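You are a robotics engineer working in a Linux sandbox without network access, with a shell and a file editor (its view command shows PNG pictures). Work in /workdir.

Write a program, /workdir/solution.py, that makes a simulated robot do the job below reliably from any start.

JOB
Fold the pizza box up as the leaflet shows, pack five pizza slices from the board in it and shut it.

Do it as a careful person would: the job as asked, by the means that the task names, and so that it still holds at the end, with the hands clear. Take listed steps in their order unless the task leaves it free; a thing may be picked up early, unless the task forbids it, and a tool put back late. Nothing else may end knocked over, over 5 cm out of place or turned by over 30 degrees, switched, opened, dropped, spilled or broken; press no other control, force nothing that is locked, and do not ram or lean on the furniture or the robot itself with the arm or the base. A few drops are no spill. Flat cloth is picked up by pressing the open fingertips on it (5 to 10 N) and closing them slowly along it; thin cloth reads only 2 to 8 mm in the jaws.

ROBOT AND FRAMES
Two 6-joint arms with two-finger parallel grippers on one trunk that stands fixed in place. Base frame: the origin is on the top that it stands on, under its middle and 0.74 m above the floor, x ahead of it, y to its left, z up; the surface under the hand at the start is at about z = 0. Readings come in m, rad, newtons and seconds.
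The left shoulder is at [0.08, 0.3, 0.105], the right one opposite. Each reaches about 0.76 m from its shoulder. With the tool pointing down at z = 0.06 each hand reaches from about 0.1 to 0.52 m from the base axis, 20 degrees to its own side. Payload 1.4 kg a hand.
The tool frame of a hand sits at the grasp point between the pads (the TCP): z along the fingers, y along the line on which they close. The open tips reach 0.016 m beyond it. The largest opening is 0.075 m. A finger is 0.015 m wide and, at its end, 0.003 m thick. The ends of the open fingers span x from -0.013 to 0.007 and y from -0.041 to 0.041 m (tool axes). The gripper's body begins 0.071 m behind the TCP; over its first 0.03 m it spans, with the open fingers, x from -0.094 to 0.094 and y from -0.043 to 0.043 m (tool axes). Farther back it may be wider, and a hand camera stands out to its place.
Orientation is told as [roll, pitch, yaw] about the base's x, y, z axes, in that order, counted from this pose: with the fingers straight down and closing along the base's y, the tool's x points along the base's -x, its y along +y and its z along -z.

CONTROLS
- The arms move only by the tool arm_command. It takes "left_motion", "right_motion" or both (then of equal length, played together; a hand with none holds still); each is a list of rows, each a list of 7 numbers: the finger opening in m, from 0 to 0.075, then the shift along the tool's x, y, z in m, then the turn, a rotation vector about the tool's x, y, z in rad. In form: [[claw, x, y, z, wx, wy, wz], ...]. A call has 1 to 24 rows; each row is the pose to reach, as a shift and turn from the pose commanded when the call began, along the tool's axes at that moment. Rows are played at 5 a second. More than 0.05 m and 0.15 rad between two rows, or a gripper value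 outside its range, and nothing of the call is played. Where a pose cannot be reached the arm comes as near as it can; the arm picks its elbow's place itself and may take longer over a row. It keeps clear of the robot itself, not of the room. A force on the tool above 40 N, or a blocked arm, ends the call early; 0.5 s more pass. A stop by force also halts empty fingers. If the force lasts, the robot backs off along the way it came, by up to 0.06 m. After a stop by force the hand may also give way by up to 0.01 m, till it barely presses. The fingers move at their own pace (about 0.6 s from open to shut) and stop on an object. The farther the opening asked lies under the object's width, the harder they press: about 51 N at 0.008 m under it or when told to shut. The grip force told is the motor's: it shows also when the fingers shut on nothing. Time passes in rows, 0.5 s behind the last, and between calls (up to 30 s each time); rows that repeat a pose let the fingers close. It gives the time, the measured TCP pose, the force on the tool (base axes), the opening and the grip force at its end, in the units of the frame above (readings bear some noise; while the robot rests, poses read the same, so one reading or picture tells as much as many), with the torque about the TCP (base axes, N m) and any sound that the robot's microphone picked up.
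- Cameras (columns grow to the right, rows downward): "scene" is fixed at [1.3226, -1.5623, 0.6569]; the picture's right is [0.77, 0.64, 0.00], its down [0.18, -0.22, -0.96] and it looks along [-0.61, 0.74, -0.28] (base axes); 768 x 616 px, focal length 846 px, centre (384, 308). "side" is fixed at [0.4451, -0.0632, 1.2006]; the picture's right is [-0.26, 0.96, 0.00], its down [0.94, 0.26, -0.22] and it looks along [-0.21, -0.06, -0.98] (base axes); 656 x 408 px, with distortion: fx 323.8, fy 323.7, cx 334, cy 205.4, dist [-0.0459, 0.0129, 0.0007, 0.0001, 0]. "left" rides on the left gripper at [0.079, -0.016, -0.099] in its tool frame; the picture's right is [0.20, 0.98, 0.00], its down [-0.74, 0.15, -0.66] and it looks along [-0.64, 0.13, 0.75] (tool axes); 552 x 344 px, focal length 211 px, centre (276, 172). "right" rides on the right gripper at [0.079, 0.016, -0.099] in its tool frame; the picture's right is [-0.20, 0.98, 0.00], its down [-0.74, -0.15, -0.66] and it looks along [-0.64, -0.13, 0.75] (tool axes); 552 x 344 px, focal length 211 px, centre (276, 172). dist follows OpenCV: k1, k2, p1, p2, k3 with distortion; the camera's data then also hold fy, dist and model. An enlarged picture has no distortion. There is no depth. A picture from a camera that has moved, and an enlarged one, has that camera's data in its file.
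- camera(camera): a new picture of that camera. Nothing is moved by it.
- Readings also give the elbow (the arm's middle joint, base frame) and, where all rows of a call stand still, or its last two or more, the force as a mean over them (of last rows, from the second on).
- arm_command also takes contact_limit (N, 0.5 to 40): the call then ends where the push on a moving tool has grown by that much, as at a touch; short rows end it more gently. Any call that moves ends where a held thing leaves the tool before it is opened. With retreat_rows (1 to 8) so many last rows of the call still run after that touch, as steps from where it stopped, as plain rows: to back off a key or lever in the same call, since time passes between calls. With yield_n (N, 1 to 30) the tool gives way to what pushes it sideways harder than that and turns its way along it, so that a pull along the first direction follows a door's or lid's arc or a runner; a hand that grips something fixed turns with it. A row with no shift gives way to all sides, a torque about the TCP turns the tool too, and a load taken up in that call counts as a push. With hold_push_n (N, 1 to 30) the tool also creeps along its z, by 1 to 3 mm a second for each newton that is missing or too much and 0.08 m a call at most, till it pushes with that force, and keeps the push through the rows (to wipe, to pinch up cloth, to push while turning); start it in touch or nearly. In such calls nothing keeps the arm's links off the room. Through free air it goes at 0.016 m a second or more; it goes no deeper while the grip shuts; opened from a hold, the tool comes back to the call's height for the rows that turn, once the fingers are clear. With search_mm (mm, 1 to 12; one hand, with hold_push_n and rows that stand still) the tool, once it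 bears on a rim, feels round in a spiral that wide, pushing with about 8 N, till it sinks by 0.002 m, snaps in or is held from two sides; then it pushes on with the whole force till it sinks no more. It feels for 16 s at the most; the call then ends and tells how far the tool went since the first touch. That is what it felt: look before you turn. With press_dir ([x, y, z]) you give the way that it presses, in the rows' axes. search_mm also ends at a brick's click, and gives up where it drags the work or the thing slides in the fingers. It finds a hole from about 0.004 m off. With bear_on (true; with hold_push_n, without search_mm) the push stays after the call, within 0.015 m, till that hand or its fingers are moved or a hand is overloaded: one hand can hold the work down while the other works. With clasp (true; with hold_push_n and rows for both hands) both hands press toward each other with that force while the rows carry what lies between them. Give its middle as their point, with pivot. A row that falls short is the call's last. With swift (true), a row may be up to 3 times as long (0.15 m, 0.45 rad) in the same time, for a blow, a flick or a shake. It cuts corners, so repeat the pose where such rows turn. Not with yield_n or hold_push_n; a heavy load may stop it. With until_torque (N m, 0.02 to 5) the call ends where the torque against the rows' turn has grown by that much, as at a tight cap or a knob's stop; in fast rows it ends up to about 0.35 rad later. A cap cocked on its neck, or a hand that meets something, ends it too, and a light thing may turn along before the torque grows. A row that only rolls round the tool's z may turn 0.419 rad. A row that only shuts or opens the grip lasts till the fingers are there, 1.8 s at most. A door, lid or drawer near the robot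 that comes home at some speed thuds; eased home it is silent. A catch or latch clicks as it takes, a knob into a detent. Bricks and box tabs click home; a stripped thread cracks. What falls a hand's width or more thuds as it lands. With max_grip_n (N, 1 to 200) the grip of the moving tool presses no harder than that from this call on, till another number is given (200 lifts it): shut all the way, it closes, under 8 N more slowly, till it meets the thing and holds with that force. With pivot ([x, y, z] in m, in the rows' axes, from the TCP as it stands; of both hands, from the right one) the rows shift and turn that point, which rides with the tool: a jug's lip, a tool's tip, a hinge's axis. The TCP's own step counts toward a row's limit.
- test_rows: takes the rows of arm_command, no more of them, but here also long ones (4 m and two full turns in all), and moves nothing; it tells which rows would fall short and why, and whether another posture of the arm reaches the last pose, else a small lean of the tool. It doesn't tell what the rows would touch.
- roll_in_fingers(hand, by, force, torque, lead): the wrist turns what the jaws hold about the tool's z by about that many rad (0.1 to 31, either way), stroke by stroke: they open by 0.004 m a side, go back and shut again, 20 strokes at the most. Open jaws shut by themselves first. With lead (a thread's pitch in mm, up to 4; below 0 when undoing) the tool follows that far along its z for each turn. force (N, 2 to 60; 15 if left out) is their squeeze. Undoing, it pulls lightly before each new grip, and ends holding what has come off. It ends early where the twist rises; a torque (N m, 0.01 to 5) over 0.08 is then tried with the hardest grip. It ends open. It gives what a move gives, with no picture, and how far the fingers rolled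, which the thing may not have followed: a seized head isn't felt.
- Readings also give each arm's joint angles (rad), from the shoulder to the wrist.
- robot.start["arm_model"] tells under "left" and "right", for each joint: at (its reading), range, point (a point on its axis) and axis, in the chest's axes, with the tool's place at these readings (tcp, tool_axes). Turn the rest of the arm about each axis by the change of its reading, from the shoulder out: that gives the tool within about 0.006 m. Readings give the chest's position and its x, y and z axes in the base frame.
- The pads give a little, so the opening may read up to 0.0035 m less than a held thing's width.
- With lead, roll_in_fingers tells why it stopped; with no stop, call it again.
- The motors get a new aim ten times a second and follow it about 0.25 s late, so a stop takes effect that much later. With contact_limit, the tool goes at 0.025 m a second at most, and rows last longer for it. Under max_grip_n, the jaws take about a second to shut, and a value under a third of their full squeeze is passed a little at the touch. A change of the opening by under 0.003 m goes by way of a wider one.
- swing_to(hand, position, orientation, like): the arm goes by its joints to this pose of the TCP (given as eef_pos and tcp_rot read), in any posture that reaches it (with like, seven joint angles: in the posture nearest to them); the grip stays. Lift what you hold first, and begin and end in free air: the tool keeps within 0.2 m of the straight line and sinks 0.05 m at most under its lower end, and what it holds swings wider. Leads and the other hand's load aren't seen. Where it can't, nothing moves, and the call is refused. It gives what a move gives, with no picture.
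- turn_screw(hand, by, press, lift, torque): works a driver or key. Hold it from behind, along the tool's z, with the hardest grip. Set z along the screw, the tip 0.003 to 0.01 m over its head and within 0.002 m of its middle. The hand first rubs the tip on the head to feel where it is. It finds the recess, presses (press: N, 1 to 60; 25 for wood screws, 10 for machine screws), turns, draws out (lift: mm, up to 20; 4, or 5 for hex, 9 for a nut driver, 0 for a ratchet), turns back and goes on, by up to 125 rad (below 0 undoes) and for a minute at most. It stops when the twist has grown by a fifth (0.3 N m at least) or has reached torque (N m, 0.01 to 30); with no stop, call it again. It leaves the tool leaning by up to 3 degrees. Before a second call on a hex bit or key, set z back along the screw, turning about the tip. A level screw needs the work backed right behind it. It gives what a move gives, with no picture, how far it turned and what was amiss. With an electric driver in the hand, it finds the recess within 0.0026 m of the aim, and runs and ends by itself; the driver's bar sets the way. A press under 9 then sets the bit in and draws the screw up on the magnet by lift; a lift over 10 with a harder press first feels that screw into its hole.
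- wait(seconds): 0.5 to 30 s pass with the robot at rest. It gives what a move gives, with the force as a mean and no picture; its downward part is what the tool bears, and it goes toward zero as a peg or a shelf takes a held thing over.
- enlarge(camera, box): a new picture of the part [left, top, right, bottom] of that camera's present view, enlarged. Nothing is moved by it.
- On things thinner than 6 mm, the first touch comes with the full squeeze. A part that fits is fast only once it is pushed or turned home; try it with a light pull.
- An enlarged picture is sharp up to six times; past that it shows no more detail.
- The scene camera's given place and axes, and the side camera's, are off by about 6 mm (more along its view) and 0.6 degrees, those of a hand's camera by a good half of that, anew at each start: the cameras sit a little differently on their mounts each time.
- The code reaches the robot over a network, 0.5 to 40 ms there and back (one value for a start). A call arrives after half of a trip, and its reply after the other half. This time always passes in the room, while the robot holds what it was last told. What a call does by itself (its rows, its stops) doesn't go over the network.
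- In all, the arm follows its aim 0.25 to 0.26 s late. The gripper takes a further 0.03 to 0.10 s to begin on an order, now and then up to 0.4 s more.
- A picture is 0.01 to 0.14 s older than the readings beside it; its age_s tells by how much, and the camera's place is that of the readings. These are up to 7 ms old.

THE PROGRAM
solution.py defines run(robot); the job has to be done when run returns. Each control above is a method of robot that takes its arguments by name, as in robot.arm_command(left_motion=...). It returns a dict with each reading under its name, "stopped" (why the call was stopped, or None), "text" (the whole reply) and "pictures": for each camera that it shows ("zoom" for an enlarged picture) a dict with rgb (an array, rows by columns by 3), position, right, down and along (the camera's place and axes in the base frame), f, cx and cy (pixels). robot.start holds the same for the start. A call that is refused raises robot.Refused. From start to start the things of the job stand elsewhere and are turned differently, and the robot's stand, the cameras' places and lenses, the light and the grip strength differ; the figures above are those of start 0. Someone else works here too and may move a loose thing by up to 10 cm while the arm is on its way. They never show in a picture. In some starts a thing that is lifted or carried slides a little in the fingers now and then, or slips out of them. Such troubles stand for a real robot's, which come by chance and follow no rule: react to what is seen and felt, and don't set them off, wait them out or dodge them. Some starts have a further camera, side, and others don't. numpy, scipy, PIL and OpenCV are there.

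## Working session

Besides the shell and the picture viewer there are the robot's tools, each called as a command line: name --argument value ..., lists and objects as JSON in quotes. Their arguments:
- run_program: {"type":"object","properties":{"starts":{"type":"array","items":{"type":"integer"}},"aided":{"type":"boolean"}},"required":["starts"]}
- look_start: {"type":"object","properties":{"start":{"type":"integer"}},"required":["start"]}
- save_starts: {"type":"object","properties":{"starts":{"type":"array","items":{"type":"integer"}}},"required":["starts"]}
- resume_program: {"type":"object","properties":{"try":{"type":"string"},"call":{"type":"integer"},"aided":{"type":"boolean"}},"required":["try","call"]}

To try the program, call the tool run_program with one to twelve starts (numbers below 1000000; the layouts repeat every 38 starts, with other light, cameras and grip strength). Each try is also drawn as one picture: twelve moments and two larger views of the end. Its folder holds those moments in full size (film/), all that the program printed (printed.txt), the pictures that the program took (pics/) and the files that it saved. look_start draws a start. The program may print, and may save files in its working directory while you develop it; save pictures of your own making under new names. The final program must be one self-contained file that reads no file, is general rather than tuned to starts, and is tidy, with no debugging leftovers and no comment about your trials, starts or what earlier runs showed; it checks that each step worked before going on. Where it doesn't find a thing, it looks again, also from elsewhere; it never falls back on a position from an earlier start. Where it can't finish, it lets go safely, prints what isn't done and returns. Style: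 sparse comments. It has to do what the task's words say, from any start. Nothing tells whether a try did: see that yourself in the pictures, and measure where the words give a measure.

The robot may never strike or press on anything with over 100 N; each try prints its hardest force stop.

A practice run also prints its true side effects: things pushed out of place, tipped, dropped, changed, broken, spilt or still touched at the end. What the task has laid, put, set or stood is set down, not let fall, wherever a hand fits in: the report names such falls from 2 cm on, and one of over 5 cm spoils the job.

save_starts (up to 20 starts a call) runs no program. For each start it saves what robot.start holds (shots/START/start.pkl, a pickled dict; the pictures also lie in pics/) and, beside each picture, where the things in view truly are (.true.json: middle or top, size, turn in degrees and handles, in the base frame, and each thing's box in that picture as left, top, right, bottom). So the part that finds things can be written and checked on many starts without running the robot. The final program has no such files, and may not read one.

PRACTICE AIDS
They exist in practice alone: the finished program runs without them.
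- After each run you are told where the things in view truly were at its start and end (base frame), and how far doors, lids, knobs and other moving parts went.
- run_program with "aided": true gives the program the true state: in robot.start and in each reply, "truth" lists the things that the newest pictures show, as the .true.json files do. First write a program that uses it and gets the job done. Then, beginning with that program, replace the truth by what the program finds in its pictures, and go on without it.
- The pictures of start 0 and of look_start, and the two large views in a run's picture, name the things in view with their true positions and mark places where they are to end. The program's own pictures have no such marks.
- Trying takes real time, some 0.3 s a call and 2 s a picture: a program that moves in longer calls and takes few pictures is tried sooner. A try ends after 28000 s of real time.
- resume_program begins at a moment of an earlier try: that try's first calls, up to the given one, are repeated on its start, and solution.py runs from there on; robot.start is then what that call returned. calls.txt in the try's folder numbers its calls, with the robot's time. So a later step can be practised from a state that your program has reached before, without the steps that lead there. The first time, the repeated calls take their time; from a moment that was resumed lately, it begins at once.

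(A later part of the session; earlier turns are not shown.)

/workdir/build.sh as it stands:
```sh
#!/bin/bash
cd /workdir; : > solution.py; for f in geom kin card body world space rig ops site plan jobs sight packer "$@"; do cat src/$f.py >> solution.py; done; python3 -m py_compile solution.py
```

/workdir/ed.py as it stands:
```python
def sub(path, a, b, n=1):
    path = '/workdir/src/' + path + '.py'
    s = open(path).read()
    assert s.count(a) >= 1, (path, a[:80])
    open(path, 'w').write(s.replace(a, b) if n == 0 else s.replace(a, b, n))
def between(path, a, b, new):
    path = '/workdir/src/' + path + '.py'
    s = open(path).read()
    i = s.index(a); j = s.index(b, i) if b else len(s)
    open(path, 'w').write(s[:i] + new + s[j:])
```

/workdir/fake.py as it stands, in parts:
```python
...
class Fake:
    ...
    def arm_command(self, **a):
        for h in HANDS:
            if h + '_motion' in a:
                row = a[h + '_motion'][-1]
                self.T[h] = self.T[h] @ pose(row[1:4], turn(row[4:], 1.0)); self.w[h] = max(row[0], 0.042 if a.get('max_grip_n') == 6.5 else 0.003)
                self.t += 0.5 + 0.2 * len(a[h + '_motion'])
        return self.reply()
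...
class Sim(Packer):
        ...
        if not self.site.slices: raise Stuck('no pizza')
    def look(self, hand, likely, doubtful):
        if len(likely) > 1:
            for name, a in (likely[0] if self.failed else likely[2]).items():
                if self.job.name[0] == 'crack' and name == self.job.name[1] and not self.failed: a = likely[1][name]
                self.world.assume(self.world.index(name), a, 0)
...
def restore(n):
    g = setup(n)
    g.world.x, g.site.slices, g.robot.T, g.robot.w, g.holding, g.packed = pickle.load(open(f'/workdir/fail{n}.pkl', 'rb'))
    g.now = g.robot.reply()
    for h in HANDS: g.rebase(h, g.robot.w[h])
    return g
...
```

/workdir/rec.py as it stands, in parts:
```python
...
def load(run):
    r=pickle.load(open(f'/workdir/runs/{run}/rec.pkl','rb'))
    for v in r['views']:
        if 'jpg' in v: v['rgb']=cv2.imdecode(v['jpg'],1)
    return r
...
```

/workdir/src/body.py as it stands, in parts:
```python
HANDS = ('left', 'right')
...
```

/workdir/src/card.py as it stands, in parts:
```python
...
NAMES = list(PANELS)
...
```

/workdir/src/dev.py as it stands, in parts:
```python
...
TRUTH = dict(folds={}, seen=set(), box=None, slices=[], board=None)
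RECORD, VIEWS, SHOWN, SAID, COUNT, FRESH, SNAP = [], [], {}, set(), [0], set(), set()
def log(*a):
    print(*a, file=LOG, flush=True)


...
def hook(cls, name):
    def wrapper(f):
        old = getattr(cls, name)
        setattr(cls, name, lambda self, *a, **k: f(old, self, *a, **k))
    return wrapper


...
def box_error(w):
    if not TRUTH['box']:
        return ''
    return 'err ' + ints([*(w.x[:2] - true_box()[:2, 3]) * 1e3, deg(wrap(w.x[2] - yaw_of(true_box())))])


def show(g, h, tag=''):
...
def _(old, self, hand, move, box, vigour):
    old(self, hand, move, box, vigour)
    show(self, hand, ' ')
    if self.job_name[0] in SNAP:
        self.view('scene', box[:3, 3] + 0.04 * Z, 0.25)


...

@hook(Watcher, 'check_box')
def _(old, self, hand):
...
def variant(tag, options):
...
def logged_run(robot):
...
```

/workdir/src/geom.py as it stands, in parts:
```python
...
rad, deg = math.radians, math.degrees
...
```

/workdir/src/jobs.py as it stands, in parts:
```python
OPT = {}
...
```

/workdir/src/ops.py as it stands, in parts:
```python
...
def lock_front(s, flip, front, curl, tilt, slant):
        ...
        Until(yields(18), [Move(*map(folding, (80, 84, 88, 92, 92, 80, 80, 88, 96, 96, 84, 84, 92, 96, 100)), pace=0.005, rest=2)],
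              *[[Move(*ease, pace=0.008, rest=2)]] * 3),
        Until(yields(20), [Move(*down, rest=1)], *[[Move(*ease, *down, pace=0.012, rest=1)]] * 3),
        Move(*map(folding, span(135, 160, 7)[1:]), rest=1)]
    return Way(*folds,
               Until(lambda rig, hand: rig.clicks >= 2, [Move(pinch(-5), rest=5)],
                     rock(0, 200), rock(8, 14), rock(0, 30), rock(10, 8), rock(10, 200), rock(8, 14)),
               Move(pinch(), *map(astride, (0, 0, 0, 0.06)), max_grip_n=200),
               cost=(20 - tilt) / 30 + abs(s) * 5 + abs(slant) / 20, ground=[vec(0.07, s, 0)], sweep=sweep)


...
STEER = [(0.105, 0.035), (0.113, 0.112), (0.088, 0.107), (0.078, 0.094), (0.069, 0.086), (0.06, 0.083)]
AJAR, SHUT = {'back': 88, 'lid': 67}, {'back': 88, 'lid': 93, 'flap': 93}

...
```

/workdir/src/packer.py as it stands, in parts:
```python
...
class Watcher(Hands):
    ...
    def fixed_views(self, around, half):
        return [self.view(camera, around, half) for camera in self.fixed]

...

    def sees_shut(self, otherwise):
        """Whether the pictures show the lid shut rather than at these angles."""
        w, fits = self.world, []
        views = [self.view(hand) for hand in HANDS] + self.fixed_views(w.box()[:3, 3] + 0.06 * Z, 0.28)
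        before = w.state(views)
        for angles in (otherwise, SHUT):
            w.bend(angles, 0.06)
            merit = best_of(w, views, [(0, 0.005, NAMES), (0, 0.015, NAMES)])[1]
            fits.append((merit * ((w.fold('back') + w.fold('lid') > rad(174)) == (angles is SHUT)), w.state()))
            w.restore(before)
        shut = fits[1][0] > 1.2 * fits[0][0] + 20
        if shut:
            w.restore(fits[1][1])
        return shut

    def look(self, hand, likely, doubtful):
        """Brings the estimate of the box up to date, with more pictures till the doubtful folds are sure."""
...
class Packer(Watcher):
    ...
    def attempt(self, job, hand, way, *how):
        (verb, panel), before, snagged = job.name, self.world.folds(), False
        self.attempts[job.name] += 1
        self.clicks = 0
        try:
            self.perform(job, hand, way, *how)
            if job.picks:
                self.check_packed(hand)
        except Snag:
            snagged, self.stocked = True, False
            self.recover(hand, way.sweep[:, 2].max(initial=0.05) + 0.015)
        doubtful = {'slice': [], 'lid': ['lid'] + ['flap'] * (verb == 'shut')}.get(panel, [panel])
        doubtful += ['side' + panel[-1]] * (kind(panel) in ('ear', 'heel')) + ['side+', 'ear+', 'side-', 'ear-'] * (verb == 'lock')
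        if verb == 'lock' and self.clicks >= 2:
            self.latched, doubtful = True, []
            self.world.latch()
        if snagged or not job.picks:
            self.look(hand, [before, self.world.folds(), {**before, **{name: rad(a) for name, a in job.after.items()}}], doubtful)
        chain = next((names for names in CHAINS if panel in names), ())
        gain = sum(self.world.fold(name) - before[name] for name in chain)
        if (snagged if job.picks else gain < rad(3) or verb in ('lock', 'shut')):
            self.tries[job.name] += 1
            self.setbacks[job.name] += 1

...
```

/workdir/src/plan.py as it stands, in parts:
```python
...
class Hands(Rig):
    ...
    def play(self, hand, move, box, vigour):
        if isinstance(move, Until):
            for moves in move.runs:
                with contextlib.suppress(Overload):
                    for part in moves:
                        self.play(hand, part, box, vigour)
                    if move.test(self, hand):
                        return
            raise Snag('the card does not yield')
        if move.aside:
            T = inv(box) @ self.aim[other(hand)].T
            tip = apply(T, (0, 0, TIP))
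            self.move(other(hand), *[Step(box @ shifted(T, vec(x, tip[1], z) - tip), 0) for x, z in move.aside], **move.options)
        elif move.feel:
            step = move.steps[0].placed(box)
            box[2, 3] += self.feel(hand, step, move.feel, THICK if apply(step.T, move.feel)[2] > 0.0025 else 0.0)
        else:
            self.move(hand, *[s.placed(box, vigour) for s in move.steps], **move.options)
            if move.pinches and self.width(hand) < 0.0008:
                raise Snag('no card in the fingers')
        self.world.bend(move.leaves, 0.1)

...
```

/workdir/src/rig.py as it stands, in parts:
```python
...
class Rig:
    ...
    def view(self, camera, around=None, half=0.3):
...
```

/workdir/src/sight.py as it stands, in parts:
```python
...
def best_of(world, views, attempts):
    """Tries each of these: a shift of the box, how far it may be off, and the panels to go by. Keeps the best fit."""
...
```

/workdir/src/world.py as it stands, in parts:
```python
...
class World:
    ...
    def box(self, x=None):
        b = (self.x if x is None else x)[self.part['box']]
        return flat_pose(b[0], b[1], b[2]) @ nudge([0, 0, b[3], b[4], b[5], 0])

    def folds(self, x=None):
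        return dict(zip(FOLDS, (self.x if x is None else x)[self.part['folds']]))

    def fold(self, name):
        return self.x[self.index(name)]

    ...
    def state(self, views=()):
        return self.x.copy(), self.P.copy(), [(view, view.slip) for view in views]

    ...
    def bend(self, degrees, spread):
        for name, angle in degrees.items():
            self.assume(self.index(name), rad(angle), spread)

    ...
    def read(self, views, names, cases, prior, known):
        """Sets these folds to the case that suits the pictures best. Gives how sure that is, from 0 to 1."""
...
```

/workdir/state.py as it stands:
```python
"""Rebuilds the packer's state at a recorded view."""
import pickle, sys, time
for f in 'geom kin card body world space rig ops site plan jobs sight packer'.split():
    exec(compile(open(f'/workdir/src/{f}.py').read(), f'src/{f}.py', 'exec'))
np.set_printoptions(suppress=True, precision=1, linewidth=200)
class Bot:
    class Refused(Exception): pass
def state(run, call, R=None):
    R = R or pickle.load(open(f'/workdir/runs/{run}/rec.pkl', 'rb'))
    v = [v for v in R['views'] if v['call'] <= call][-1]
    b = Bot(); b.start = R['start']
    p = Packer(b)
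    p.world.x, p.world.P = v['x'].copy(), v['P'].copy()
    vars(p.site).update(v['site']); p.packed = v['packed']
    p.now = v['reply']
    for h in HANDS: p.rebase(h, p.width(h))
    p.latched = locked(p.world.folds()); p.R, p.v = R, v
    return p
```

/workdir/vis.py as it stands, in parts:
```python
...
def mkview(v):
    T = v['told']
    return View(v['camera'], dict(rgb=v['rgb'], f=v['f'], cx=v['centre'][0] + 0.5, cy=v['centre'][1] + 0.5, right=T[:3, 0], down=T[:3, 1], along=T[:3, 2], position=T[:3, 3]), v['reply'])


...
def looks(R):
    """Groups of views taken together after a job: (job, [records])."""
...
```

```bash
cd /workdir && cat > edit48b.py <<'EOF'
from ed import *
between('packer', '    def sees_shut(', '    def look(', '''    def sees_shut(self, otherwise):
        """Whether the pictures show the lid shut rather than at these angles."""
        w, fits = self.world, []
        views = [self.view(hand) for hand in HANDS] + self.fixed_views(w.box()[:3, 3] + 0.06 * Z, 0.28)
        before = w.state(views)
        for angles in (otherwise, SHUT):
            w.restore(before)
            w.bend(angles, 0.06)
            merit = best_of(w, views, [(0, 0.005, NAMES), (0, 0.015, NAMES)])[1]
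            fits.append((merit * ((w.fold('back') + w.fold('lid') > rad(174)) == (angles is SHUT)), w.state()))
        shut = bool(fits[1][0] > 1.2 * fits[0][0] + 20)
        w.restore(fits[shut][1])
        OPT['merits'] = [round(f[0]) for f in fits]
        return shut

''')
sub('packer', '''        doubtful = {'slice': [],''', '''        if verb == 'shut' and self.sees_shut({'back': 43, 'lid': 48, 'flap': deg(before['flap'])}):
            return
        doubtful = {'slice': [],''')
sub('packer', '''            self.look(hand, [before, self.world.folds(), {**before, **{name: rad(a) for name, a in job.after.items()}}], doubtful)''',
'''            hoped = {**before, **{name: rad(a) for name, a in job.after.items() if verb != 'shut'}}
            self.look(hand, [before, self.world.folds(), hoped], doubtful)''')
sub('dev', '''@hook(Watcher, 'check_box')''', '''@hook(Watcher, 'sees_shut')
def _(old, self, otherwise):
    shut = old(self, otherwise)
    log('   sees_shut', shut, OPT['merits'], 'lid', round(deg(self.world.fold('lid'))), 'true', [round(TRUTH['folds'].get(n, 0)) for n in ('back', 'lid', 'flap')], box_error(self.world))
    return shut


@hook(Watcher, 'check_box')''')
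sub('dev', '''    show(self, hand, ' ')
    if self.job_name[0] in SNAP:''', '''    if isinstance(move, Until):
        return
    show(self, hand, ' ')
    if self.job_name[0] in SNAP:''')
EOF
python3 edit48b.py; sed -i 's/== 6.5 else/== 5.5 else/' fake.py; cat fake.py; cat fk.sh; cat vis.py | head -40
```

```text
"""Kinematic stand-in for the robot, to test the planning."""
import pickle, sys, json, glob, time
for f in 'geom kin card body world space rig ops site plan jobs sight packer'.split():
    exec(compile(open(f'/workdir/src/{f}.py').read(), f'src/{f}.py', 'exec'))
np.set_printoptions(suppress=True, precision=1, linewidth=200)
def things(n):
    T = {}; sl = {}
    for f in glob.glob(f'/workdir/shots/{n}/pics/*.true.json'):
        for t in json.load(open(f))['things']:
            T[t['name']] = t
            if t['name'] == 'pizza slice': sl[tuple(t['centre'])] = t
    return T, list(sl.values())
class Fake:
    class Refused(Exception): pass
    def __init__(self, n):
        self.start = pickle.load(open(f'/workdir/shots/{n}/start.pkl', 'rb'))
        self.chain = {h: Chain(self.start, h) for h in HANDS}
        self.T = {h: read_pose(self.start, h) for h in HANDS}
        self.w = {h: 0.075 for h in HANDS}
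        self.t = 0
    def reply(self):
        r = dict(stopped=None, text='heard: click, click', time=self.t)
        for h in HANDS:
            r[h + '_eef_pos'] = self.T[h][:3, 3]; r[h + '_tcp_rot'] = Rotation.from_matrix(self.T[h][:3, :3] @ DOWN).as_euler('xyz')
            r[h + '_joint angles'] = np.insert(self.chain[h].joints([self.T[h]])[0][0], 2, 0)
            r[h + '_width'] = self.w[h]; r[h + '_force'] = np.zeros(3); r[h + '_gripper_force'] = 0
        return r
    def arm_command(self, **a):
        for h in HANDS:
            if h + '_motion' in a:
                row = a[h + '_motion'][-1]
                self.T[h] = self.T[h] @ pose(row[1:4], turn(row[4:], 1.0)); self.w[h] = max(row[0], 0.042 if a.get('max_grip_n') == 5.5 else 0.003)
                self.t += 0.5 + 0.2 * len(a[h + '_motion'])
        return self.reply()
    def swing_to(self, hand, position, orientation, like):
        self.T[hand] = pose(position, Rotation.from_euler('xyz', orientation).as_matrix() @ DOWN)
        return self.reply()
class Sim(Packer):
    def feel(self, hand, step, spot, height, stay=0):
        self.move(hand, step); return 0.0
    def check_box(self, hand): return self.world.box()
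    def check_slice(self, hand, piece): return piece
    def check_packed(self, hand): self.packed += 1
    def find_pizza(self):
        if not self.site.slices: raise Stuck('no pizza')
    def look(self, hand, likely, doubtful):
        if len(likely) > 1:
            for name, a in (likely[0] if self.failed else likely[2]).items():
                if self.job.name[0] == 'crack' and name == self.job.name[1] and not self.failed: a = likely[1][name]
                self.world.assume(self.world.index(name), a, 0)
    def bring_nearer(self, piece):
        t = time.process_time(); self.save('a')
        try: spot = super().bring_nearer(piece)
        except Snag as e:
            print('SNAG', e); raise
        self.site.slices.append(spot); print('nearer', (piece[:2, 3] * 1e3).round(), (spot[:2, 3] * 1e3).round(), f'cpu {time.process_time() - t:.1f}')
    def save(self, tag):
        pickle.dump((self.world.x, self.site.slices, self.robot.T, self.robot.w, self.holding, self.packed), open(f'/workdir/fail{self.n}{tag}.pkl', 'wb'))
    def perform(self, *a):
        try: super().perform(*a)
        except Snag as e:
            self.failed = True; print('SNAG', e, end=' '); raise
    def attempt(self, job, hand, way, *a):
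        self.job, self.failed, t = job, False, time.process_time(); self.save('a')
        super().attempt(job, hand, way, *a)
        print(f'{job.name[0]} {job.name[1]} {hand[0]} cost {way.cost:.1f} t={self.now["time"]:.0f} cpu {time.process_time() - t:.1f}', flush=True)
        if self.failed: __import__('shutil').copy(f'/workdir/fail{self.n}a.pkl', f'/workdir/fail{self.n}.pkl')
    def relocate(self, jobs, ready, shun):
        t = time.process_time(); self.save('a')
        try: h = super().relocate(jobs, ready, shun)
        except Snag as e:
            print('SNAG', e, [j.name for j in ready], flush=True); __import__('shutil').copy(f'/workdir/fail{self.n}a.pkl', f'/workdir/fail{self.n}.pkl')
            if isinstance(e, NoPlace) and not shun and ready[0].name in self.cramped: raise Stuck(f'no place {ready[0].name}')
            raise
        print(f'#{h[0]}', *(self.world.x[:3] * [1e3, 1e3, 57.3]).round().astype(int), f'cpu {time.process_time() - t:.1f}', flush=True)
def setup(n):
    T, sl = things(n)
    g = Sim(Fake(n)); g.n = n
    b = T.get('board') or dict(centre=np.mean([t['centre'] for t in sl], 0), yaw=sl[0]['yaw'])
    g.site = Site(*pickle.load(open('/workdir/tables.pkl', 'rb'))[n], flat_pose(*b['centre'][:2], rad(b['yaw'])), [pose(vec(*t['centre']) - 0.01 * Z, turn(Z, rad(t['yaw']))) for t in sl])
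    g.packed = 5 - len(sl)
    g.world.put_box(flat_pose(*T['pizza box']['centre'][:2], rad(T['pizza box']['yaw'] - 90)))
    return g
def restore(n):
    g = setup(n)
    g.world.x, g.site.slices, g.robot.T, g.robot.w, g.holding, g.packed = pickle.load(open(f'/workdir/fail{n}.pkl', 'rb'))
    g.now = g.robot.reply()
    for h in HANDS: g.rebase(h, g.robot.w[h])
    return g
if __name__ == '__main__':
    g = (restore if sys.argv[2:] else setup)(int(sys.argv[1]))
    try:
        g.work(); print('DONE', round(g.now['time']), 'drags', g.attempts['drag', 'box'], 'cpu', round(time.process_time()))
    except Stuck as e:
        print('STUCK', e)
#!/bin/bash
for n in "$@"; do OMP_NUM_THREADS=1 timeout 900 python3 fake.py $n > f$n.txt 2>&1; done
"""Offline harness for the vision code."""
import sys, time, pickle, rec
for _f in 'geom kin card body world space rig ops site plan jobs sight packer dbg'.split():
    exec(compile(open(f'/workdir/src/{_f}.py').read(), f'src/{_f}.py', 'exec'))
np.set_printoptions(suppress=True, precision=1, linewidth=200)


def mkview(v):
    T = v['told']
    return View(v['camera'], dict(rgb=v['rgb'], f=v['f'], cx=v['centre'][0] + 0.5, cy=v['centre'][1] + 0.5, right=T[:3, 0], down=T[:3, 1], along=T[:3, 2], position=T[:3, 3]), v['reply'])


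def tbox(truth):
    b = truth['box']
    return flat_pose(b['centre'][0], b['centre'][1], rad(b['yaw'] - 90))


def sheet(ims, cols, name='pics/m.png', W=None):
    W = W or 1500 // cols
    ims = [cv2.resize(im, (W, int(W * im.shape[0] / im.shape[1])), interpolation=cv2.INTER_AREA) for im in ims]
    H = max(im.shape[0] for im in ims)
    ims = [np.pad(im, ((0, H - im.shape[0]), (0, 0), (0, 0))) for im in ims]
    while len(ims) % cols:
        ims.append(ims[0] * 0)
    cv2.imwrite('/workdir/' + name, np.vstack([np.hstack(ims[i:i + cols]) for i in range(0, len(ims), cols)])[..., ::-1])


def survey_views(R):
    return [View(c, p, R['start']) for c, p in R['start']['pictures'].items()] + [mkview(v) for v in R['views'] if v['job'] == ('survey', '')][:10]


def looks(R):
    """Groups of views taken together after a job: (job, [records])."""
    V, out = R['views'], []
    for i, v in enumerate(V[:-1]):
        if v['camera'] in HANDS and V[i + 1]['camera'] == 'scene' and V[i + 1]['call'] == v['call'] + 1 and v['job'][0] not in ('survey', 'calibrate'):
            g = [v, V[i + 1]]
            if i + 2 < len(V) and V[i + 2]['camera'] == 'side' and V[i + 2]['call'] == v['call'] + 2:
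                g.append(V[i + 2])
            out.append((v['job'], g))
```

```bash
cd /workdir && nproc && python3 - <<'EOF'
from ed import *
sub('ops', "abs(slant) / 20", "abs(abs(slant) - OPT.get('slant', 0)) / OPT.get('sl', 20)")
EOF
sed -i 's/    def check_packed(self, hand): self.packed += 1/    def check_packed(self, hand): self.packed += 1\n    def sees_shut(self, o):\n        self.world.bend(SHUT, 0); return True/' fake.py
cat > t_ss.py <<'EOF'
exec(open('vis.py').read())
exec(open('state.py').read().split('np.set_printoptions')[1].split('\n',1)[1])
for run in sys.argv[1:]:
    R=rec.load(run)
    gs=[g for job,g in looks(R) if job[0]=='shut' and len(g)>=2]
    for g in gs[-3:] if run.endswith(('t0','t2')) else gs[:2]:
        tf=g[-1]['truth']['folds']
        out=[]
        for cams in (g,g[:2]):
            p=state(run,g[0]['call'],R); w=p.world
            vs=[mkview(v) for v in cams]
            p.view=lambda h,vs=vs: vs[0] if h==vs[0].camera else None
            p.fixed_views=lambda *a: vs[1:]
            HANDS_=HANDS
            def view(h): return vs[0]
            t=time.process_time()
            import types
            views=vs
            before=w.state(views); fits=[]
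            ajar = tf['back']+tf['lid']>140
            for angles in ({**AJAR,'flap':80},{'back':43,'lid':48,'flap':80},SHUT):
                w.restore(before); w.bend(angles,0.06)
                m=best_of(w,views,[(0,0.005,NAMES),(0,0.015,NAMES)])[1]
                fits.append(f"{m:4.0f}@{deg(w.fold('back')):.0f},{deg(w.fold('lid')):.0f}")
            out.append(' '.join(fits))
        print(run,g[0]['call'],'true',[round(tf[n]) for n in('back','lid','flap')],' | '.join(out),f'{time.process_time()-t:.1f}s',flush=True)
EOF
(./fk.sh 2 &) ; OMP_NUM_THREADS=1 timeout 200 python3 t_ss.py 047_start0 047_start2 047_start3 047_start12 047_start17 047_start19; tail -4 f2.txt
```

```text
2
047_start0 575 true [21, 46, 57]  102@101,73  471@49,46   29@86,89 |    0@88,67   93@48,47    0@88,93 2.2s
047_start0 589 true [41, 45, 74]    0@88,67  494@40,45  123@98,99 |    0@88,67  139@41,44    0@88,93 2.2s
047_start0 610 true [41, 94, 86]   55@102,77    0@43,48  781@88,93 |    0@88,67    0@43,48  675@88,93 2.1s
047_start2 499 true [20, 94, 86]   17@88,67    0@43,48  479@88,94 |   17@88,67    0@43,48  479@88,94 2.3s
047_start3 589 true [17, 67, 91]  448@83,68    0@43,48   61@82,80 |  332@83,67    0@43,48    0@88,93 2.5s
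047_start3 603 true [45, 70, 88]    0@88,67    0@43,48    0@88,93 |    0@88,67    0@43,48    0@88,93 3.6s
047_start12 554 true [21, 66, 88]  380@82,67    0@43,48    0@88,93 |  322@82,67    0@43,48   85@80,95 2.2s
047_start12 569 true [42, 49, 89]  153@89,78  449@41,49  184@92,101 |    0@88,67  159@41,50    0@88,93 2.0s
047_start17 535 true [20, 65, 91]  419@83,65    0@43,48   45@86,98 |  276@83,65    0@43,48    0@88,93 2.7s
047_start17 561 true [21, 53, 91]    0@88,67  675@44,53   35@92,88 |    0@88,67  381@44,53   35@92,88 2.0s
047_start19 733 true [88, 67, 95]  540@84,68    0@43,48  115@83,92 |  385@83,68    0@43,48    0@88,93 2.6s
047_start19 741 true [88, 56, 95]    0@88,67  514@52,55  171@99,99 |    0@88,67  217@51,56   82@95,100 3.3s
crack heel+ r cost 0.0 t=154 cpu 0.2
crack ear+ r cost 0.4 t=174 cpu 0.2
#r 271 -209 133 cpu 24.5
crack ear- r cost 0.0 t=216 cpu 3.6
```

```bash
cd /workdir && python3 - <<'EOF'
from ed import *
sub('packer', """            merit = best_of(w, views, [(0, 0.005, NAMES), (0, 0.015, NAMES)])[1]
            fits.append((merit * ((w.fold('back') + w.fold('lid') > rad(174)) == (angles is SHUT)), w.state()))
        shut = bool(fits[1][0] > 1.2 * fits[0][0] + 20)
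""", """            merit = best_of(w, views, [(0, 0.005, NAMES), (0, 0.015, NAMES)])[1]
            down = abs(deg(w.fold('back')) - 88) < 7 and deg(w.fold('back') + w.fold('lid')) > 174
            fits.append((merit * (down == (angles is SHUT)), w.state()))
        shut = bool(fits[1][0] > 1.3 * fits[0][0] + 100)
""")
sub('ops', "{'back': 88, 'lid': 67}", "{'back': 84, 'lid': 67}")
EOF
cat > src/e18.py <<'EOF'


def run(robot):
    variant('e32', [dict(limit=1500), dict(no_side=1, limit=1500, slant=14, sl=8), dict(no_side=1, limit=1500), dict(limit=1500, slant=26, sl=8),
                    dict(limit=1500), dict(no_side=1, limit=1500)])
    SNAP.update(['shut', 'lock'])
    logged_run(robot)
EOF
./build.sh dev e18; sleep 100; tail -12 f2.txt
```

```text
pry wing+ r cost 0.0 t=419 cpu 0.1
press wing+ r cost 0.4 t=433 cpu 0.1
flatten wing+ r cost 0.0 t=444 cpu 0.1
#r 271 -189 93 cpu 13.1
raise lid r cost 1.2 t=487 cpu 0.3
pack0 slice r cost 1.2 t=514 cpu 0.4
pack1 slice r cost 0.4 t=530 cpu 0.2
pack2 slice l cost 0.7 t=554 cpu 0.3
pack3 slice l cost 0.7 t=577 cpu 0.2
pack4 slice l cost 1.1 t=602 cpu 0.3
shut lid r cost 1.1 t=642 cpu 0.2
DONE 642 drags 6 cpu 188
```

run_program --starts '[39,42,45,46,47,48,49,51,53,54,55,56]' --aided true

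```text
start 39: the program ran to its end; ended at 1351 s after 706 calls; force stops 2, the hardest at 43 N; side effects: pizza slice broken; picture: runs/048_start39/film.png
truly, at the start (base frame, m): pizza box middle [0.298, -0.133, 0.002], turned 91.0 degrees; pizza slice middle [0.358, 0.288, 0.022], turned 102.0 degrees; pizza box inside top [0.297, -0.133, 0.003], turned 91.0 degrees; pizza slice middle [0.39, 0.138, 0.022], turned 103.0 degrees; pizza slice middle [0.227, 0.217, 0.022], turned 104.0 degrees; pizza slice middle [0.241, 0.136, 0.022], turned 97.0 degrees; pizza slice middle [0.377, 0.214, 0.022], turned 99.0 degrees; pizza box left front ear middle [0.405, -0.283, 0.002], turned to -0.0 degrees (shut 90.0, open 0.0); pizza box left side middle [0.3, -0.284, 0.002], turned to 0.0 degrees (shut 90.0, open 0.0); board middle [0.303, 0.199, 0.006], turned 101.0 degrees; pizza box front wall middle [0.402, -0.132, 0.002], turned to -0.0 degrees (shut 90.0, open 0.0); pizza box wall top middle [0.43, -0.132, 0.002], turned to -0.0 degrees (shut 90.0, open 0.0); pizza box inner wall middle [0.457, -0.132, 0.002], turned to -0.0 degrees (shut 90.0, open 0.0); pizza box left back ear middle [0.197, -0.285, 0.002], turned to 0.0 degrees (shut 90.0, open 0.0); pizza box back wall middle [0.195, -0.134, 0.002], turned to -0.0 degrees (shut 90.0, open 0.0); pizza box right front ear middle [0.402, 0.019, 0.002], turned to -0.0 degrees (shut 90.0, open 0.0)
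truly, at the end (base frame, m): pizza box middle [0.263, -0.134, 0.002], turned -165.0 degrees; pizza slice middle [0.35, -0.11, 0.013], turned 15.0 degrees; pizza box inside top [0.263, -0.136, 0.003], turned -165.0 degrees; pizza slice middle [0.308, -0.128, 0.013], turned 15.0 degrees; pizza slice middle [0.267, -0.135, 0.013], turned 15.0 degrees; pizza slice middle [0.227, -0.149, 0.013], turned 15.0 degrees; pizza slice middle [0.181, -0.164, 0.008], turned 17.0 degrees; pizza box wall top middle [0.243, -0.061, 0.051], turned to 80.8 degrees (shut 90.0, open 0.0); pizza box lid middle [0.265, -0.141, 0.049], turned to 93.5 degrees (shut 90.0, open 0.0); pizza box front wall middle [0.242, -0.058, 0.026], turned to 89.5 degrees (shut 90.0, open 0.0); pizza box inner wall middle [0.244, -0.065, 0.028], turned to 98.2 degrees (shut 90.0, open 0.0); pizza box left front ear middle [0.337, -0.035, 0.026], turned to 89.6 degrees (shut 90.0, open 0.0); pizza box lid flap middle [0.245, -0.069, 0.027], turned to 86.2 degrees (shut 90.0, open 0.0); pizza box left lid wing middle [0.381, -0.106, 0.03], turned to 93.1 degrees (shut 90.0, open 0.0); pizza box left side middle [0.385, -0.101, 0.026], turned to 89.7 degrees (shut 90.0, open 0.0); pizza box right front ear middle [0.149, -0.087, 0.026], turned to 89.6 degrees (shut 90.0, open 0.0)
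truly, parts that move: pizza box left front ear turns from 90 (shut) to 0 (open) degrees: -0 at the start, -9.9 to 159.1 on the way, 89.6 at the end; pizza box left side turns from 90 (shut) to 0 (open) degrees: 0 at the start, 0 to 139.3 on the way, 89.7 at the end; pizza box front wall turns from 90 (shut) to 0 (open) degrees: -0 at the start, -0.4 to 90.6 on the way, 89.5 at the end; pizza box wall top turns from 90 (shut) to 0 (open) degrees: -0 at the start, -0.4 to 95.5 on the way, 80.8 at the end; pizza box inner wall turns from 90 (shut) to 0 (open) degrees: -0 at the start, -0.9 to 103.7 on the way, 98.2 at the end; pizza box left back ear turns from 90 (shut) to 0 (open) degrees: 0 at the start, -10 to 167.7 on the way, 88.8 at the end; pizza box back wall turns from 90 (shut) to 0 (open) degrees: -0 at the start, -0.4 to 59.7 on the way, 20.4 at the end; pizza box right front ear turns from 90 (shut) to 0 (open) degrees: -0 at the start, -8.9 to 154.8 on the way, 89.6 at the end
The box is folded, packed and shut.

start 42: the program ran to its end; ended at 1503 s after 771 calls; force stops 5, the hardest at 50 N; side effects: none; picture: runs/048_start42/film.png
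truly, at the start (base frame, m): pizza box middle [0.302, -0.263, 0.002], turned 119.0 degrees; pizza slice middle [0.269, 0.187, 0.022], turned 6.0 degrees; pizza box inside top [0.3, -0.264, 0.003], turned 119.0 degrees; pizza slice middle [0.186, 0.185, 0.022], turned -1.0 degrees; pizza slice middle [0.243, 0.04, 0.022], turned 1.0 degrees; pizza slice middle [0.166, 0.038, 0.022], turned 5.0 degrees; pizza slice middle [0.32, 0.047, 0.022], turned 4.0 degrees; pizza box left front ear middle [0.466, -0.345, 0.002], turned to -0.0 degrees (shut 90.0, open 0.0); pizza box front wall middle [0.393, -0.213, 0.002], turned to -0.0 degrees (shut 90.0, open 0.0); pizza box wall top middle [0.417, -0.2, 0.002], turned to -0.0 degrees (shut 90.0, open 0.0); pizza box left side middle [0.374, -0.395, 0.002], turned to 0.0 degrees (shut 90.0, open 0.0); pizza box inner wall middle [0.441, -0.187, 0.002], turned to -0.0 degrees (shut 90.0, open 0.0); pizza box left back ear middle [0.283, -0.445, 0.002], turned to 0.0 degrees (shut 90.0, open 0.0); pizza box back wall middle [0.21, -0.312, 0.002], turned to -0.0 degrees (shut 90.0, open 0.0); pizza box right front ear middle [0.321, -0.08, 0.002], turned to -0.0 degrees (shut 90.0, open 0.0); board middle [0.24, 0.115, 0.006], turned 3.0 degrees
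truly, at the end (base frame, m): pizza box middle [0.38, -0.319, 0.002], turned 176.0 degrees; pizza slice middle [0.475, -0.319, 0.013], turned 174.0 degrees; pizza box inside top [0.38, -0.321, 0.003], turned 176.0 degrees; pizza slice middle [0.425, -0.319, 0.013], turned 175.0 degrees; pizza slice middle [0.383, -0.317, 0.013], turned -5.0 degrees; pizza slice middle [0.34, -0.315, 0.013], turned -5.0 degrees; pizza slice middle [0.291, -0.3, 0.013], turned -5.0 degrees; pizza box wall top middle [0.386, -0.243, 0.051], turned to 86.0 degrees (shut 90.0, open 0.0); pizza box right front ear middle [0.289, -0.236, 0.026], turned to 89.6 degrees (shut 90.0, open 0.0); pizza box front wall middle [0.386, -0.24, 0.026], turned to 89.4 degrees (shut 90.0, open 0.0); pizza box inner wall middle [0.386, -0.247, 0.027], turned to 93.1 degrees (shut 90.0, open 0.0); pizza box lid flap middle [0.375, -0.388, 0.201], turned to 6.3 degrees (shut 90.0, open 0.0); pizza box right side middle [0.254, -0.309, 0.026], turned to 90.6 degrees (shut 90.0, open 0.0); pizza box left front ear middle [0.482, -0.25, 0.025], turned to 89.6 degrees (shut 90.0, open 0.0); pizza box right lid wing middle [0.252, -0.385, 0.109], turned to 87.6 degrees (shut 90.0, open 0.0); pizza box lid middle [0.373, -0.413, 0.11], turned to 55.3 degrees (shut 90.0, open 0.0)
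truly, parts that move: pizza box left front ear turns from 90 (shut) to 0 (open) degrees: -0 at the start, -16.2 to 148.8 on the way, 89.6 at the end; pizza box front wall turns from 90 (shut) to 0 (open) degrees: -0 at the start, -0.2 to 90.5 on the way, 89.4 at the end; pizza box wall top turns from 90 (shut) to 0 (open) degrees: -0 at the start, -0 to 96.7 on the way, 86 at the end; pizza box left side turns from 90 (shut) to 0 (open) degrees: 0 at the start, 0 to 143.4 on the way, 91.4 at the end; pizza box inner wall turns from 90 (shut) to 0 (open) degrees: -0 at the start, -0.6 to 109.1 on the way, 93.1 at the end; pizza box left back ear turns from 90 (shut) to 0 (open) degrees: 0 at the start, -16.5 to 160.4 on the way, 88.2 at the end; pizza box back wall turns from 90 (shut) to 0 (open) degrees: -0 at the start, -1.2 to 50.2 on the way, 49.5 at the end; pizza box right front ear turns from 90 (shut) to 0 (open) degrees: -0 at the start, -16.5 to 155 on the way, 89.6 at the end
Not done: OUT OF TIME; 5 of 5 slices are packed.

start 45: the program ran to its end; ended at 1518 s after 736 calls; force stops 6, the hardest at 46 N; side effects: none; picture: runs/048_start45/film.png
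truly, at the start (base frame, m): pizza box middle [0.348, -0.143, 0.002], turned 82.0 degrees; pizza slice middle [0.326, 0.349, 0.022], turned -136.0 degrees; pizza box inside top [0.346, -0.143, 0.003], turned 82.0 degrees; pizza slice middle [0.267, 0.299, 0.022], turned -140.0 degrees; pizza slice middle [0.403, 0.222, 0.022], turned -142.0 degrees; pizza slice middle [0.213, 0.244, 0.022], turned -137.0 degrees; pizza slice middle [0.34, 0.168, 0.022], turned -135.0 degrees; pizza box left front ear middle [0.432, -0.306, 0.002], turned to -0.0 degrees (shut 90.0, open 0.0); pizza box left side middle [0.328, -0.293, 0.002], turned to 0.0 degrees (shut 90.0, open 0.0); board middle [0.317, 0.243, 0.006], turned -138.0 degrees; pizza box front wall middle [0.451, -0.156, 0.002], turned to -0.0 degrees (shut 90.0, open 0.0); pizza box wall top middle [0.478, -0.16, 0.002], turned to -0.0 degrees (shut 90.0, open 0.0); pizza box inner wall middle [0.505, -0.164, 0.002], turned to -0.0 degrees (shut 90.0, open 0.0); pizza box left back ear middle [0.226, -0.279, 0.002], turned to 0.0 degrees (shut 90.0, open 0.0); pizza box back wall middle [0.245, -0.129, 0.002], turned to -0.0 degrees (shut 90.0, open 0.0); pizza box left lid wing middle [0.126, -0.255, 0.002], turned to 0.0 degrees (shut 90.0, open 0.0)
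truly, at the end (base frame, m): pizza box middle [0.416, -0.036, 0.002], turned -156.0 degrees; pizza slice middle [0.503, 0.01, 0.013], turned -154.0 degrees; pizza box inside top [0.416, -0.038, 0.003], turned -156.0 degrees; pizza slice middle [0.462, -0.012, 0.013], turned -151.0 degrees; pizza slice middle [0.419, -0.036, 0.013], turned -156.0 degrees; pizza slice middle [0.381, -0.057, 0.013], turned -156.0 degrees; pizza slice middle [0.332, -0.063, 0.013], turned -156.0 degrees; pizza box wall top middle [0.385, 0.033, 0.051], turned to 87.0 degrees (shut 90.0, open 0.0); pizza box right front ear middle [0.297, -0.006, 0.025], turned to 89.6 degrees (shut 90.0, open 0.0); pizza box front wall middle [0.384, 0.036, 0.026], turned to 89.4 degrees (shut 90.0, open 0.0); pizza box inner wall middle [0.387, 0.03, 0.027], turned to 92.2 degrees (shut 90.0, open 0.0); pizza box right side middle [0.301, -0.087, 0.026], turned to 91.5 degrees (shut 90.0, open 0.0); pizza box right lid wing middle [0.33, -0.142, 0.105], turned to 91.6 degrees (shut 90.0, open 0.0); pizza box lid flap middle [0.435, -0.08, 0.197], turned to -6.1 degrees (shut 90.0, open 0.0); pizza box lid middle [0.448, -0.11, 0.109], turned to 59.1 degrees (shut 90.0, open 0.0); pizza box left front ear middle [0.474, 0.072, 0.025], turned to 89.6 degrees (shut 90.0, open 0.0)
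truly, parts that move: pizza box left front ear turns from 90 (shut) to 0 (open) degrees: -0 at the start, -6.7 to 155 on the way, 89.6 at the end; pizza box left side turns from 90 (shut) to 0 (open) degrees: 0 at the start, 0 to 138.9 on the way, 89 at the end; pizza box front wall turns from 90 (shut) to 0 (open) degrees: -0 at the start, -0.2 to 90.5 on the way, 89.4 at the end; pizza box wall top turns from 90 (shut) to 0 (open) degrees: -0 at the start, -0.1 to 97.4 on the way, 87 at the end; pizza box inner wall turns from 90 (shut) to 0 (open) degrees: -0 at the start, -1 to 110.2 on the way, 92.2 at the end; pizza box left back ear turns from 90 (shut) to 0 (open) degrees: 0 at the start, -6.8 to 157 on the way, 119.2 at the end; pizza box back wall turns from 90 (shut) to 0 (open) degrees: -0 at the start, -1.1 to 78.4 on the way, 78.4 at the end; pizza box left lid wing turns from 90 (shut) to 0 (open) degrees: 0 at the start, 0 to 159.4 on the way, 91.9 at the end
Not done: OUT OF TIME; 5 of 5 slices are packed.

start 46: the program ran to its end; ended at 1509 s after 707 calls; force stops 2, the hardest at 43 N; side effects: pizza box lid is still touched; picture: runs/048_start46/film.png
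truly, at the start (base frame, m): pizza box middle [0.255, -0.305, 0.002], turned 98.0 degrees; pizza slice middle [0.36, 0.069, 0.022], turned 105.0 degrees; pizza box inside top [0.253, -0.306, 0.003], turned 98.0 degrees; pizza slice middle [0.211, 0.058, 0.022], turned 110.0 degrees; pizza slice middle [0.381, -0.005, 0.022], turned 109.0 degrees; pizza slice middle [0.334, 0.141, 0.022], turned 108.0 degrees; pizza slice middle [0.234, -0.022, 0.022], turned 103.0 degrees; pizza box wall top middle [0.385, -0.286, 0.002], turned to -0.0 degrees (shut 90.0, open 0.0); pizza box inner wall middle [0.412, -0.282, 0.002], turned to -0.0 degrees (shut 90.0, open 0.0); pizza box front wall middle [0.358, -0.29, 0.002], turned to -0.0 degrees (shut 90.0, open 0.0); pizza box left front ear middle [0.381, -0.439, 0.002], turned to -0.0 degrees (shut 90.0, open 0.0); pizza box right front ear middle [0.337, -0.141, 0.002], turned to -0.0 degrees (shut 90.0, open 0.0); pizza box left side middle [0.277, -0.455, 0.002], turned to 0.0 degrees (shut 90.0, open 0.0); pizza box right side middle [0.233, -0.156, 0.002], turned to 0.0 degrees (shut 90.0, open 0.0); pizza box back wall middle [0.152, -0.321, 0.002], turned to -0.0 degrees (shut 90.0, open 0.0); board middle [0.289, 0.047, 0.006], turned 107.0 degrees
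truly, at the end (base frame, m): pizza box middle [0.409, -0.181, 0.002], turned 161.0 degrees; pizza slice middle [0.494, -0.213, 0.013], turned -20.0 degrees; pizza box inside top [0.408, -0.182, 0.003], turned 161.0 degrees; pizza slice middle [0.455, -0.198, 0.013], turned -20.0 degrees; pizza slice middle [0.413, -0.185, 0.013], turned 161.0 degrees; pizza slice middle [0.372, -0.171, 0.013], turned 161.0 degrees; pizza slice middle [0.325, -0.157, 0.013], turned 161.0 degrees; pizza box lid flap middle [0.402, -0.202, 0.19], turned to 5.5 degrees (shut 90.0, open 0.0); pizza box lid middle [0.387, -0.247, 0.108], turned to 60.5 degrees (shut 90.0, open 0.0); pizza box left lid wing middle [0.509, -0.269, 0.102], turned to 86.1 degrees (shut 90.0, open 0.0); pizza box wall top middle [0.434, -0.109, 0.051], turned to 87.8 degrees (shut 90.0, open 0.0); pizza box right lid wing middle [0.275, -0.19, 0.102], turned to 85.5 degrees (shut 90.0, open 0.0); pizza box left back ear middle [0.478, -0.286, 0.026], turned to 87.0 degrees (shut 90.0, open 0.0); pizza box right front ear middle [0.341, -0.077, 0.027], turned to 89.6 degrees (shut 90.0, open 0.0); pizza box left side middle [0.529, -0.222, 0.026], turned to 89.0 degrees (shut 90.0, open 0.0); pizza box inner wall middle [0.432, -0.112, 0.027], turned to 91.3 degrees (shut 90.0, open 0.0)
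truly, parts that move: pizza box wall top turns from 90 (shut) to 0 (open) degrees: -0 at the start, -0.3 to 97 on the way, 87.8 at the end; pizza box inner wall turns from 90 (shut) to 0 (open) degrees: -0 at the start, -0.5 to 97.5 on the way, 91.3 at the end; pizza box front wall turns from 90 (shut) to 0 (open) degrees: -0 at the start, -2.4 to 90.6 on the way, 89.4 at the end; pizza box left front ear turns from 90 (shut) to 0 (open) degrees: -0 at the start, -7.3 to 155 on the way, 89.6 at the end; pizza box right front ear turns from 90 (shut) to 0 (open) degrees: -0 at the start, -6.5 to 155 on the way, 89.6 at the end; pizza box left side turns from 90 (shut) to 0 (open) degrees: 0 at the start, 0 to 139.3 on the way, 89 at the end; pizza box right side turns from 90 (shut) to 0 (open) degrees: 0 at the start, 0 to 138.8 on the way, 89.1 at the end; pizza box back wall turns from 90 (shut) to 0 (open) degrees: -0 at the start, -1.2 to 63.3 on the way, 63.3 at the end
Not done: OUT OF TIME; 5 of 5 slices are packed.

start 47: the program ran to its end; ended at 1274 s after 698 calls; force stops 1, the hardest at 40 N; side effects: none; picture: runs/048_start47/film.png
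truly, at the start (base frame, m): pizza box middle [0.352, -0.358, 0.002], turned -170.0 degrees; pizza slice middle [0.404, 0.048, 0.022], turned 125.0 degrees; pizza box inside top [0.352, -0.36, 0.003], turned -170.0 degrees; pizza slice middle [0.318, 0.176, 0.022], turned 124.0 degrees; pizza slice middle [0.223, 0.062, 0.022], turned 126.0 degrees; pizza slice middle [0.267, -0.009, 0.022], turned 119.0 degrees; pizza slice middle [0.364, 0.113, 0.022], turned 121.0 degrees; pizza box front wall middle [0.334, -0.256, 0.002], turned to -0.0 degrees (shut 90.0, open 0.0); pizza box wall top middle [0.329, -0.229, 0.002], turned to -0.0 degrees (shut 90.0, open 0.0); pizza box left front ear middle [0.482, -0.229, 0.002], turned to -0.0 degrees (shut 90.0, open 0.0); pizza box left side middle [0.5, -0.332, 0.002], turned to 0.0 degrees (shut 90.0, open 0.0); pizza box inner wall middle [0.324, -0.202, 0.002], turned to -0.0 degrees (shut 90.0, open 0.0); pizza box back wall middle [0.369, -0.46, 0.002], turned to -0.0 degrees (shut 90.0, open 0.0); pizza box left back ear middle [0.518, -0.434, 0.002], turned to 0.0 degrees (shut 90.0, open 0.0); pizza box right front ear middle [0.185, -0.281, 0.002], turned to -0.0 degrees (shut 90.0, open 0.0); pizza box right side middle [0.203, -0.384, 0.002], turned to 0.0 degrees (shut 90.0, open 0.0)
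truly, at the end (base frame, m): pizza box middle [0.289, -0.225, 0.002], turned -170.0 degrees; pizza slice middle [0.378, -0.212, 0.013], turned 11.0 degrees; pizza box inside top [0.289, -0.227, 0.003], turned -170.0 degrees; pizza slice middle [0.337, -0.218, 0.013], turned -169.0 degrees; pizza slice middle [0.293, -0.232, 0.013], turned -170.0 degrees; pizza slice middle [0.251, -0.239, 0.013], turned 10.0 degrees; pizza slice middle [0.204, -0.237, 0.013], turned 9.0 degrees; pizza box wall top middle [0.276, -0.15, 0.051], turned to 90.1 degrees (shut 90.0, open 0.0); pizza box right lid wing middle [0.189, -0.364, 0.106], turned to 89.3 degrees (shut 90.0, open 0.0); pizza box inner wall middle [0.276, -0.154, 0.027], turned to 89.1 degrees (shut 90.0, open 0.0); pizza box front wall middle [0.275, -0.147, 0.026], turned to 89.4 degrees (shut 90.0, open 0.0); pizza box lid flap middle [0.316, -0.377, 0.191], turned to 5.4 degrees (shut 90.0, open 0.0); pizza box lid middle [0.313, -0.36, 0.099], turned to 48.0 degrees (shut 90.0, open 0.0); leaflet middle [-0.002, -0.661, 0.133], turned 91.0 degrees; pizza box left front ear middle [0.372, -0.133, 0.026], turned to 89.6 degrees (shut 90.0, open 0.0); pizza box right side middle [0.164, -0.247, 0.026], turned to 89.3 degrees (shut 90.0, open 0.0)
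truly, parts that move: pizza box front wall turns from 90 (shut) to 0 (open) degrees: -0 at the start, -1.5 to 90.6 on the way, 89.4 at the end; pizza box wall top turns from 90 (shut) to 0 (open) degrees: -0 at the start, -0 to 97.1 on the way, 90.1 at the end; pizza box left front ear turns from 90 (shut) to 0 (open) degrees: -0 at the start, -8.5 to 154.7 on the way, 89.6 at the end; pizza box left side turns from 90 (shut) to 0 (open) degrees: 0 at the start, 0 to 140 on the way, 89.3 at the end; pizza box inner wall turns from 90 (shut) to 0 (open) degrees: -0 at the start, -3.8 to 101.5 on the way, 89.1 at the end; pizza box back wall turns from 90 (shut) to 0 (open) degrees: -0 at the start, -1.2 to 50 on the way, 46.8 at the end; pizza box left back ear turns from 90 (shut) to 0 (open) degrees: 0 at the start, -8.7 to 159.9 on the way, 86.7 at the end; pizza box right front ear turns from 90 (shut) to 0 (open) degrees: -0 at the start, -12.1 to 155.3 on the way, 89.6 at the end
Not done: the box was lost from sight; 5 of 5 slices are packed.

start 48: the program ran to its end; ended at 1356 s after 666 calls; force stops 3, the hardest at 46 N; side effects: none; picture: runs/048_start48/film.png
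truly, at the start (base frame, m): pizza box middle [0.18, 0.054, 0.002], turned 136.0 degrees; pizza slice middle [0.528, 0.372, 0.022], turned 155.0 degrees; pizza box inside top [0.178, 0.053, 0.003], turned 136.0 degrees; pizza slice middle [0.599, 0.341, 0.022], turned 152.0 degrees; pizza slice middle [0.578, 0.186, 0.022], turned 150.0 degrees; pizza slice middle [0.667, 0.305, 0.022], turned 156.0 degrees; pizza slice middle [0.505, 0.225, 0.022], turned 157.0 degrees; board middle [0.566, 0.274, 0.006], turned 154.0 degrees; pizza box inner wall middle [0.289, 0.169, 0.002], turned to -0.0 degrees (shut 90.0, open 0.0); pizza box wall top middle [0.271, 0.149, 0.002], turned to -0.0 degrees (shut 90.0, open 0.0); pizza box front wall middle [0.251, 0.129, 0.002], turned to -0.0 degrees (shut 90.0, open 0.0); pizza box left back ear middle [0.218, -0.125, 0.002], turned to 0.0 degrees (shut 90.0, open 0.0); pizza box right front ear middle [0.143, 0.234, 0.002], turned to -0.0 degrees (shut 90.0, open 0.0); pizza box left side middle [0.289, -0.05, 0.002], turned to 0.0 degrees (shut 90.0, open 0.0); pizza box left front ear middle [0.361, 0.026, 0.002], turned to -0.0 degrees (shut 90.0, open 0.0); pizza box left lid wing middle [0.14, -0.192, 0.002], turned to 0.0 degrees (shut 90.0, open 0.0)
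truly, at the end (base frame, m): pizza box middle [0.255, -0.066, 0.002], turned 6.0 degrees; pizza slice middle [0.164, -0.073, 0.013], turned -172.0 degrees; pizza box inside top [0.255, -0.064, 0.003], turned 6.0 degrees; pizza slice middle [0.205, -0.066, 0.013], turned 7.0 degrees; pizza slice middle [0.247, -0.068, 0.013], turned 7.0 degrees; pizza slice middle [0.289, -0.058, 0.013], turned 7.0 degrees; pizza slice middle [0.337, -0.054, 0.013], turned 5.0 degrees; pizza box wall top middle [0.262, -0.141, 0.051], turned to 81.8 degrees (shut 90.0, open 0.0); pizza box front wall middle [0.262, -0.145, 0.026], turned to 89.5 degrees (shut 90.0, open 0.0); pizza box inner wall middle [0.262, -0.137, 0.028], turned to 97.3 degrees (shut 90.0, open 0.0); pizza box lid flap middle [0.249, -0.003, 0.201], turned to -4.2 degrees (shut 90.0, open 0.0); pizza box right front ear middle [0.359, -0.132, 0.027], turned to 89.6 degrees (shut 90.0, open 0.0); pizza box left front ear middle [0.165, -0.15, 0.027], turned to 89.8 degrees (shut 90.0, open 0.0); pizza box left lid wing middle [0.126, -0.008, 0.108], turned to 86.6 degrees (shut 90.0, open 0.0); pizza box lid middle [0.246, 0.023, 0.11], turned to 56.0 degrees (shut 90.0, open 0.0); pizza box right side middle [0.381, -0.053, 0.026], turned to 89.1 degrees (shut 90.0, open 0.0)
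truly, parts that move: pizza box inner wall turns from 90 (shut) to 0 (open) degrees: -0 at the start, -0 to 110.3 on the way, 97.3 at the end; pizza box wall top turns from 90 (shut) to 0 (open) degrees: -0 at the start, -0 to 96.4 on the way, 81.8 at the end; pizza box front wall turns from 90 (shut) to 0 (open) degrees: -0 at the start, -0.1 to 90.6 on the way, 89.5 at the end; pizza box left back ear turns from 90 (shut) to 0 (open) degrees: 0 at the start, -10.5 to 166.9 on the way, 89.5 at the end; pizza box right front ear turns from 90 (shut) to 0 (open) degrees: -0 at the start, -13 to 155.3 on the way, 89.6 at the end; pizza box left side turns from 90 (shut) to 0 (open) degrees: 0 at the start, -0.2 to 140.6 on the way, 88.7 at the end; pizza box left front ear turns from 90 (shut) to 0 (open) degrees: -0 at the start, -10.3 to 154.7 on the way, 89.8 at the end; pizza box left lid wing turns from 90 (shut) to 0 (open) degrees: 0 at the start, 0 to 163.6 on the way, 86.6 at the end
The box is folded, packed and shut.

start 49: the program ran to its end; ended at 1500 s after 770 calls; force stops 7, the hardest at 49 N; side effects: none; picture: runs/048_start49/film.png
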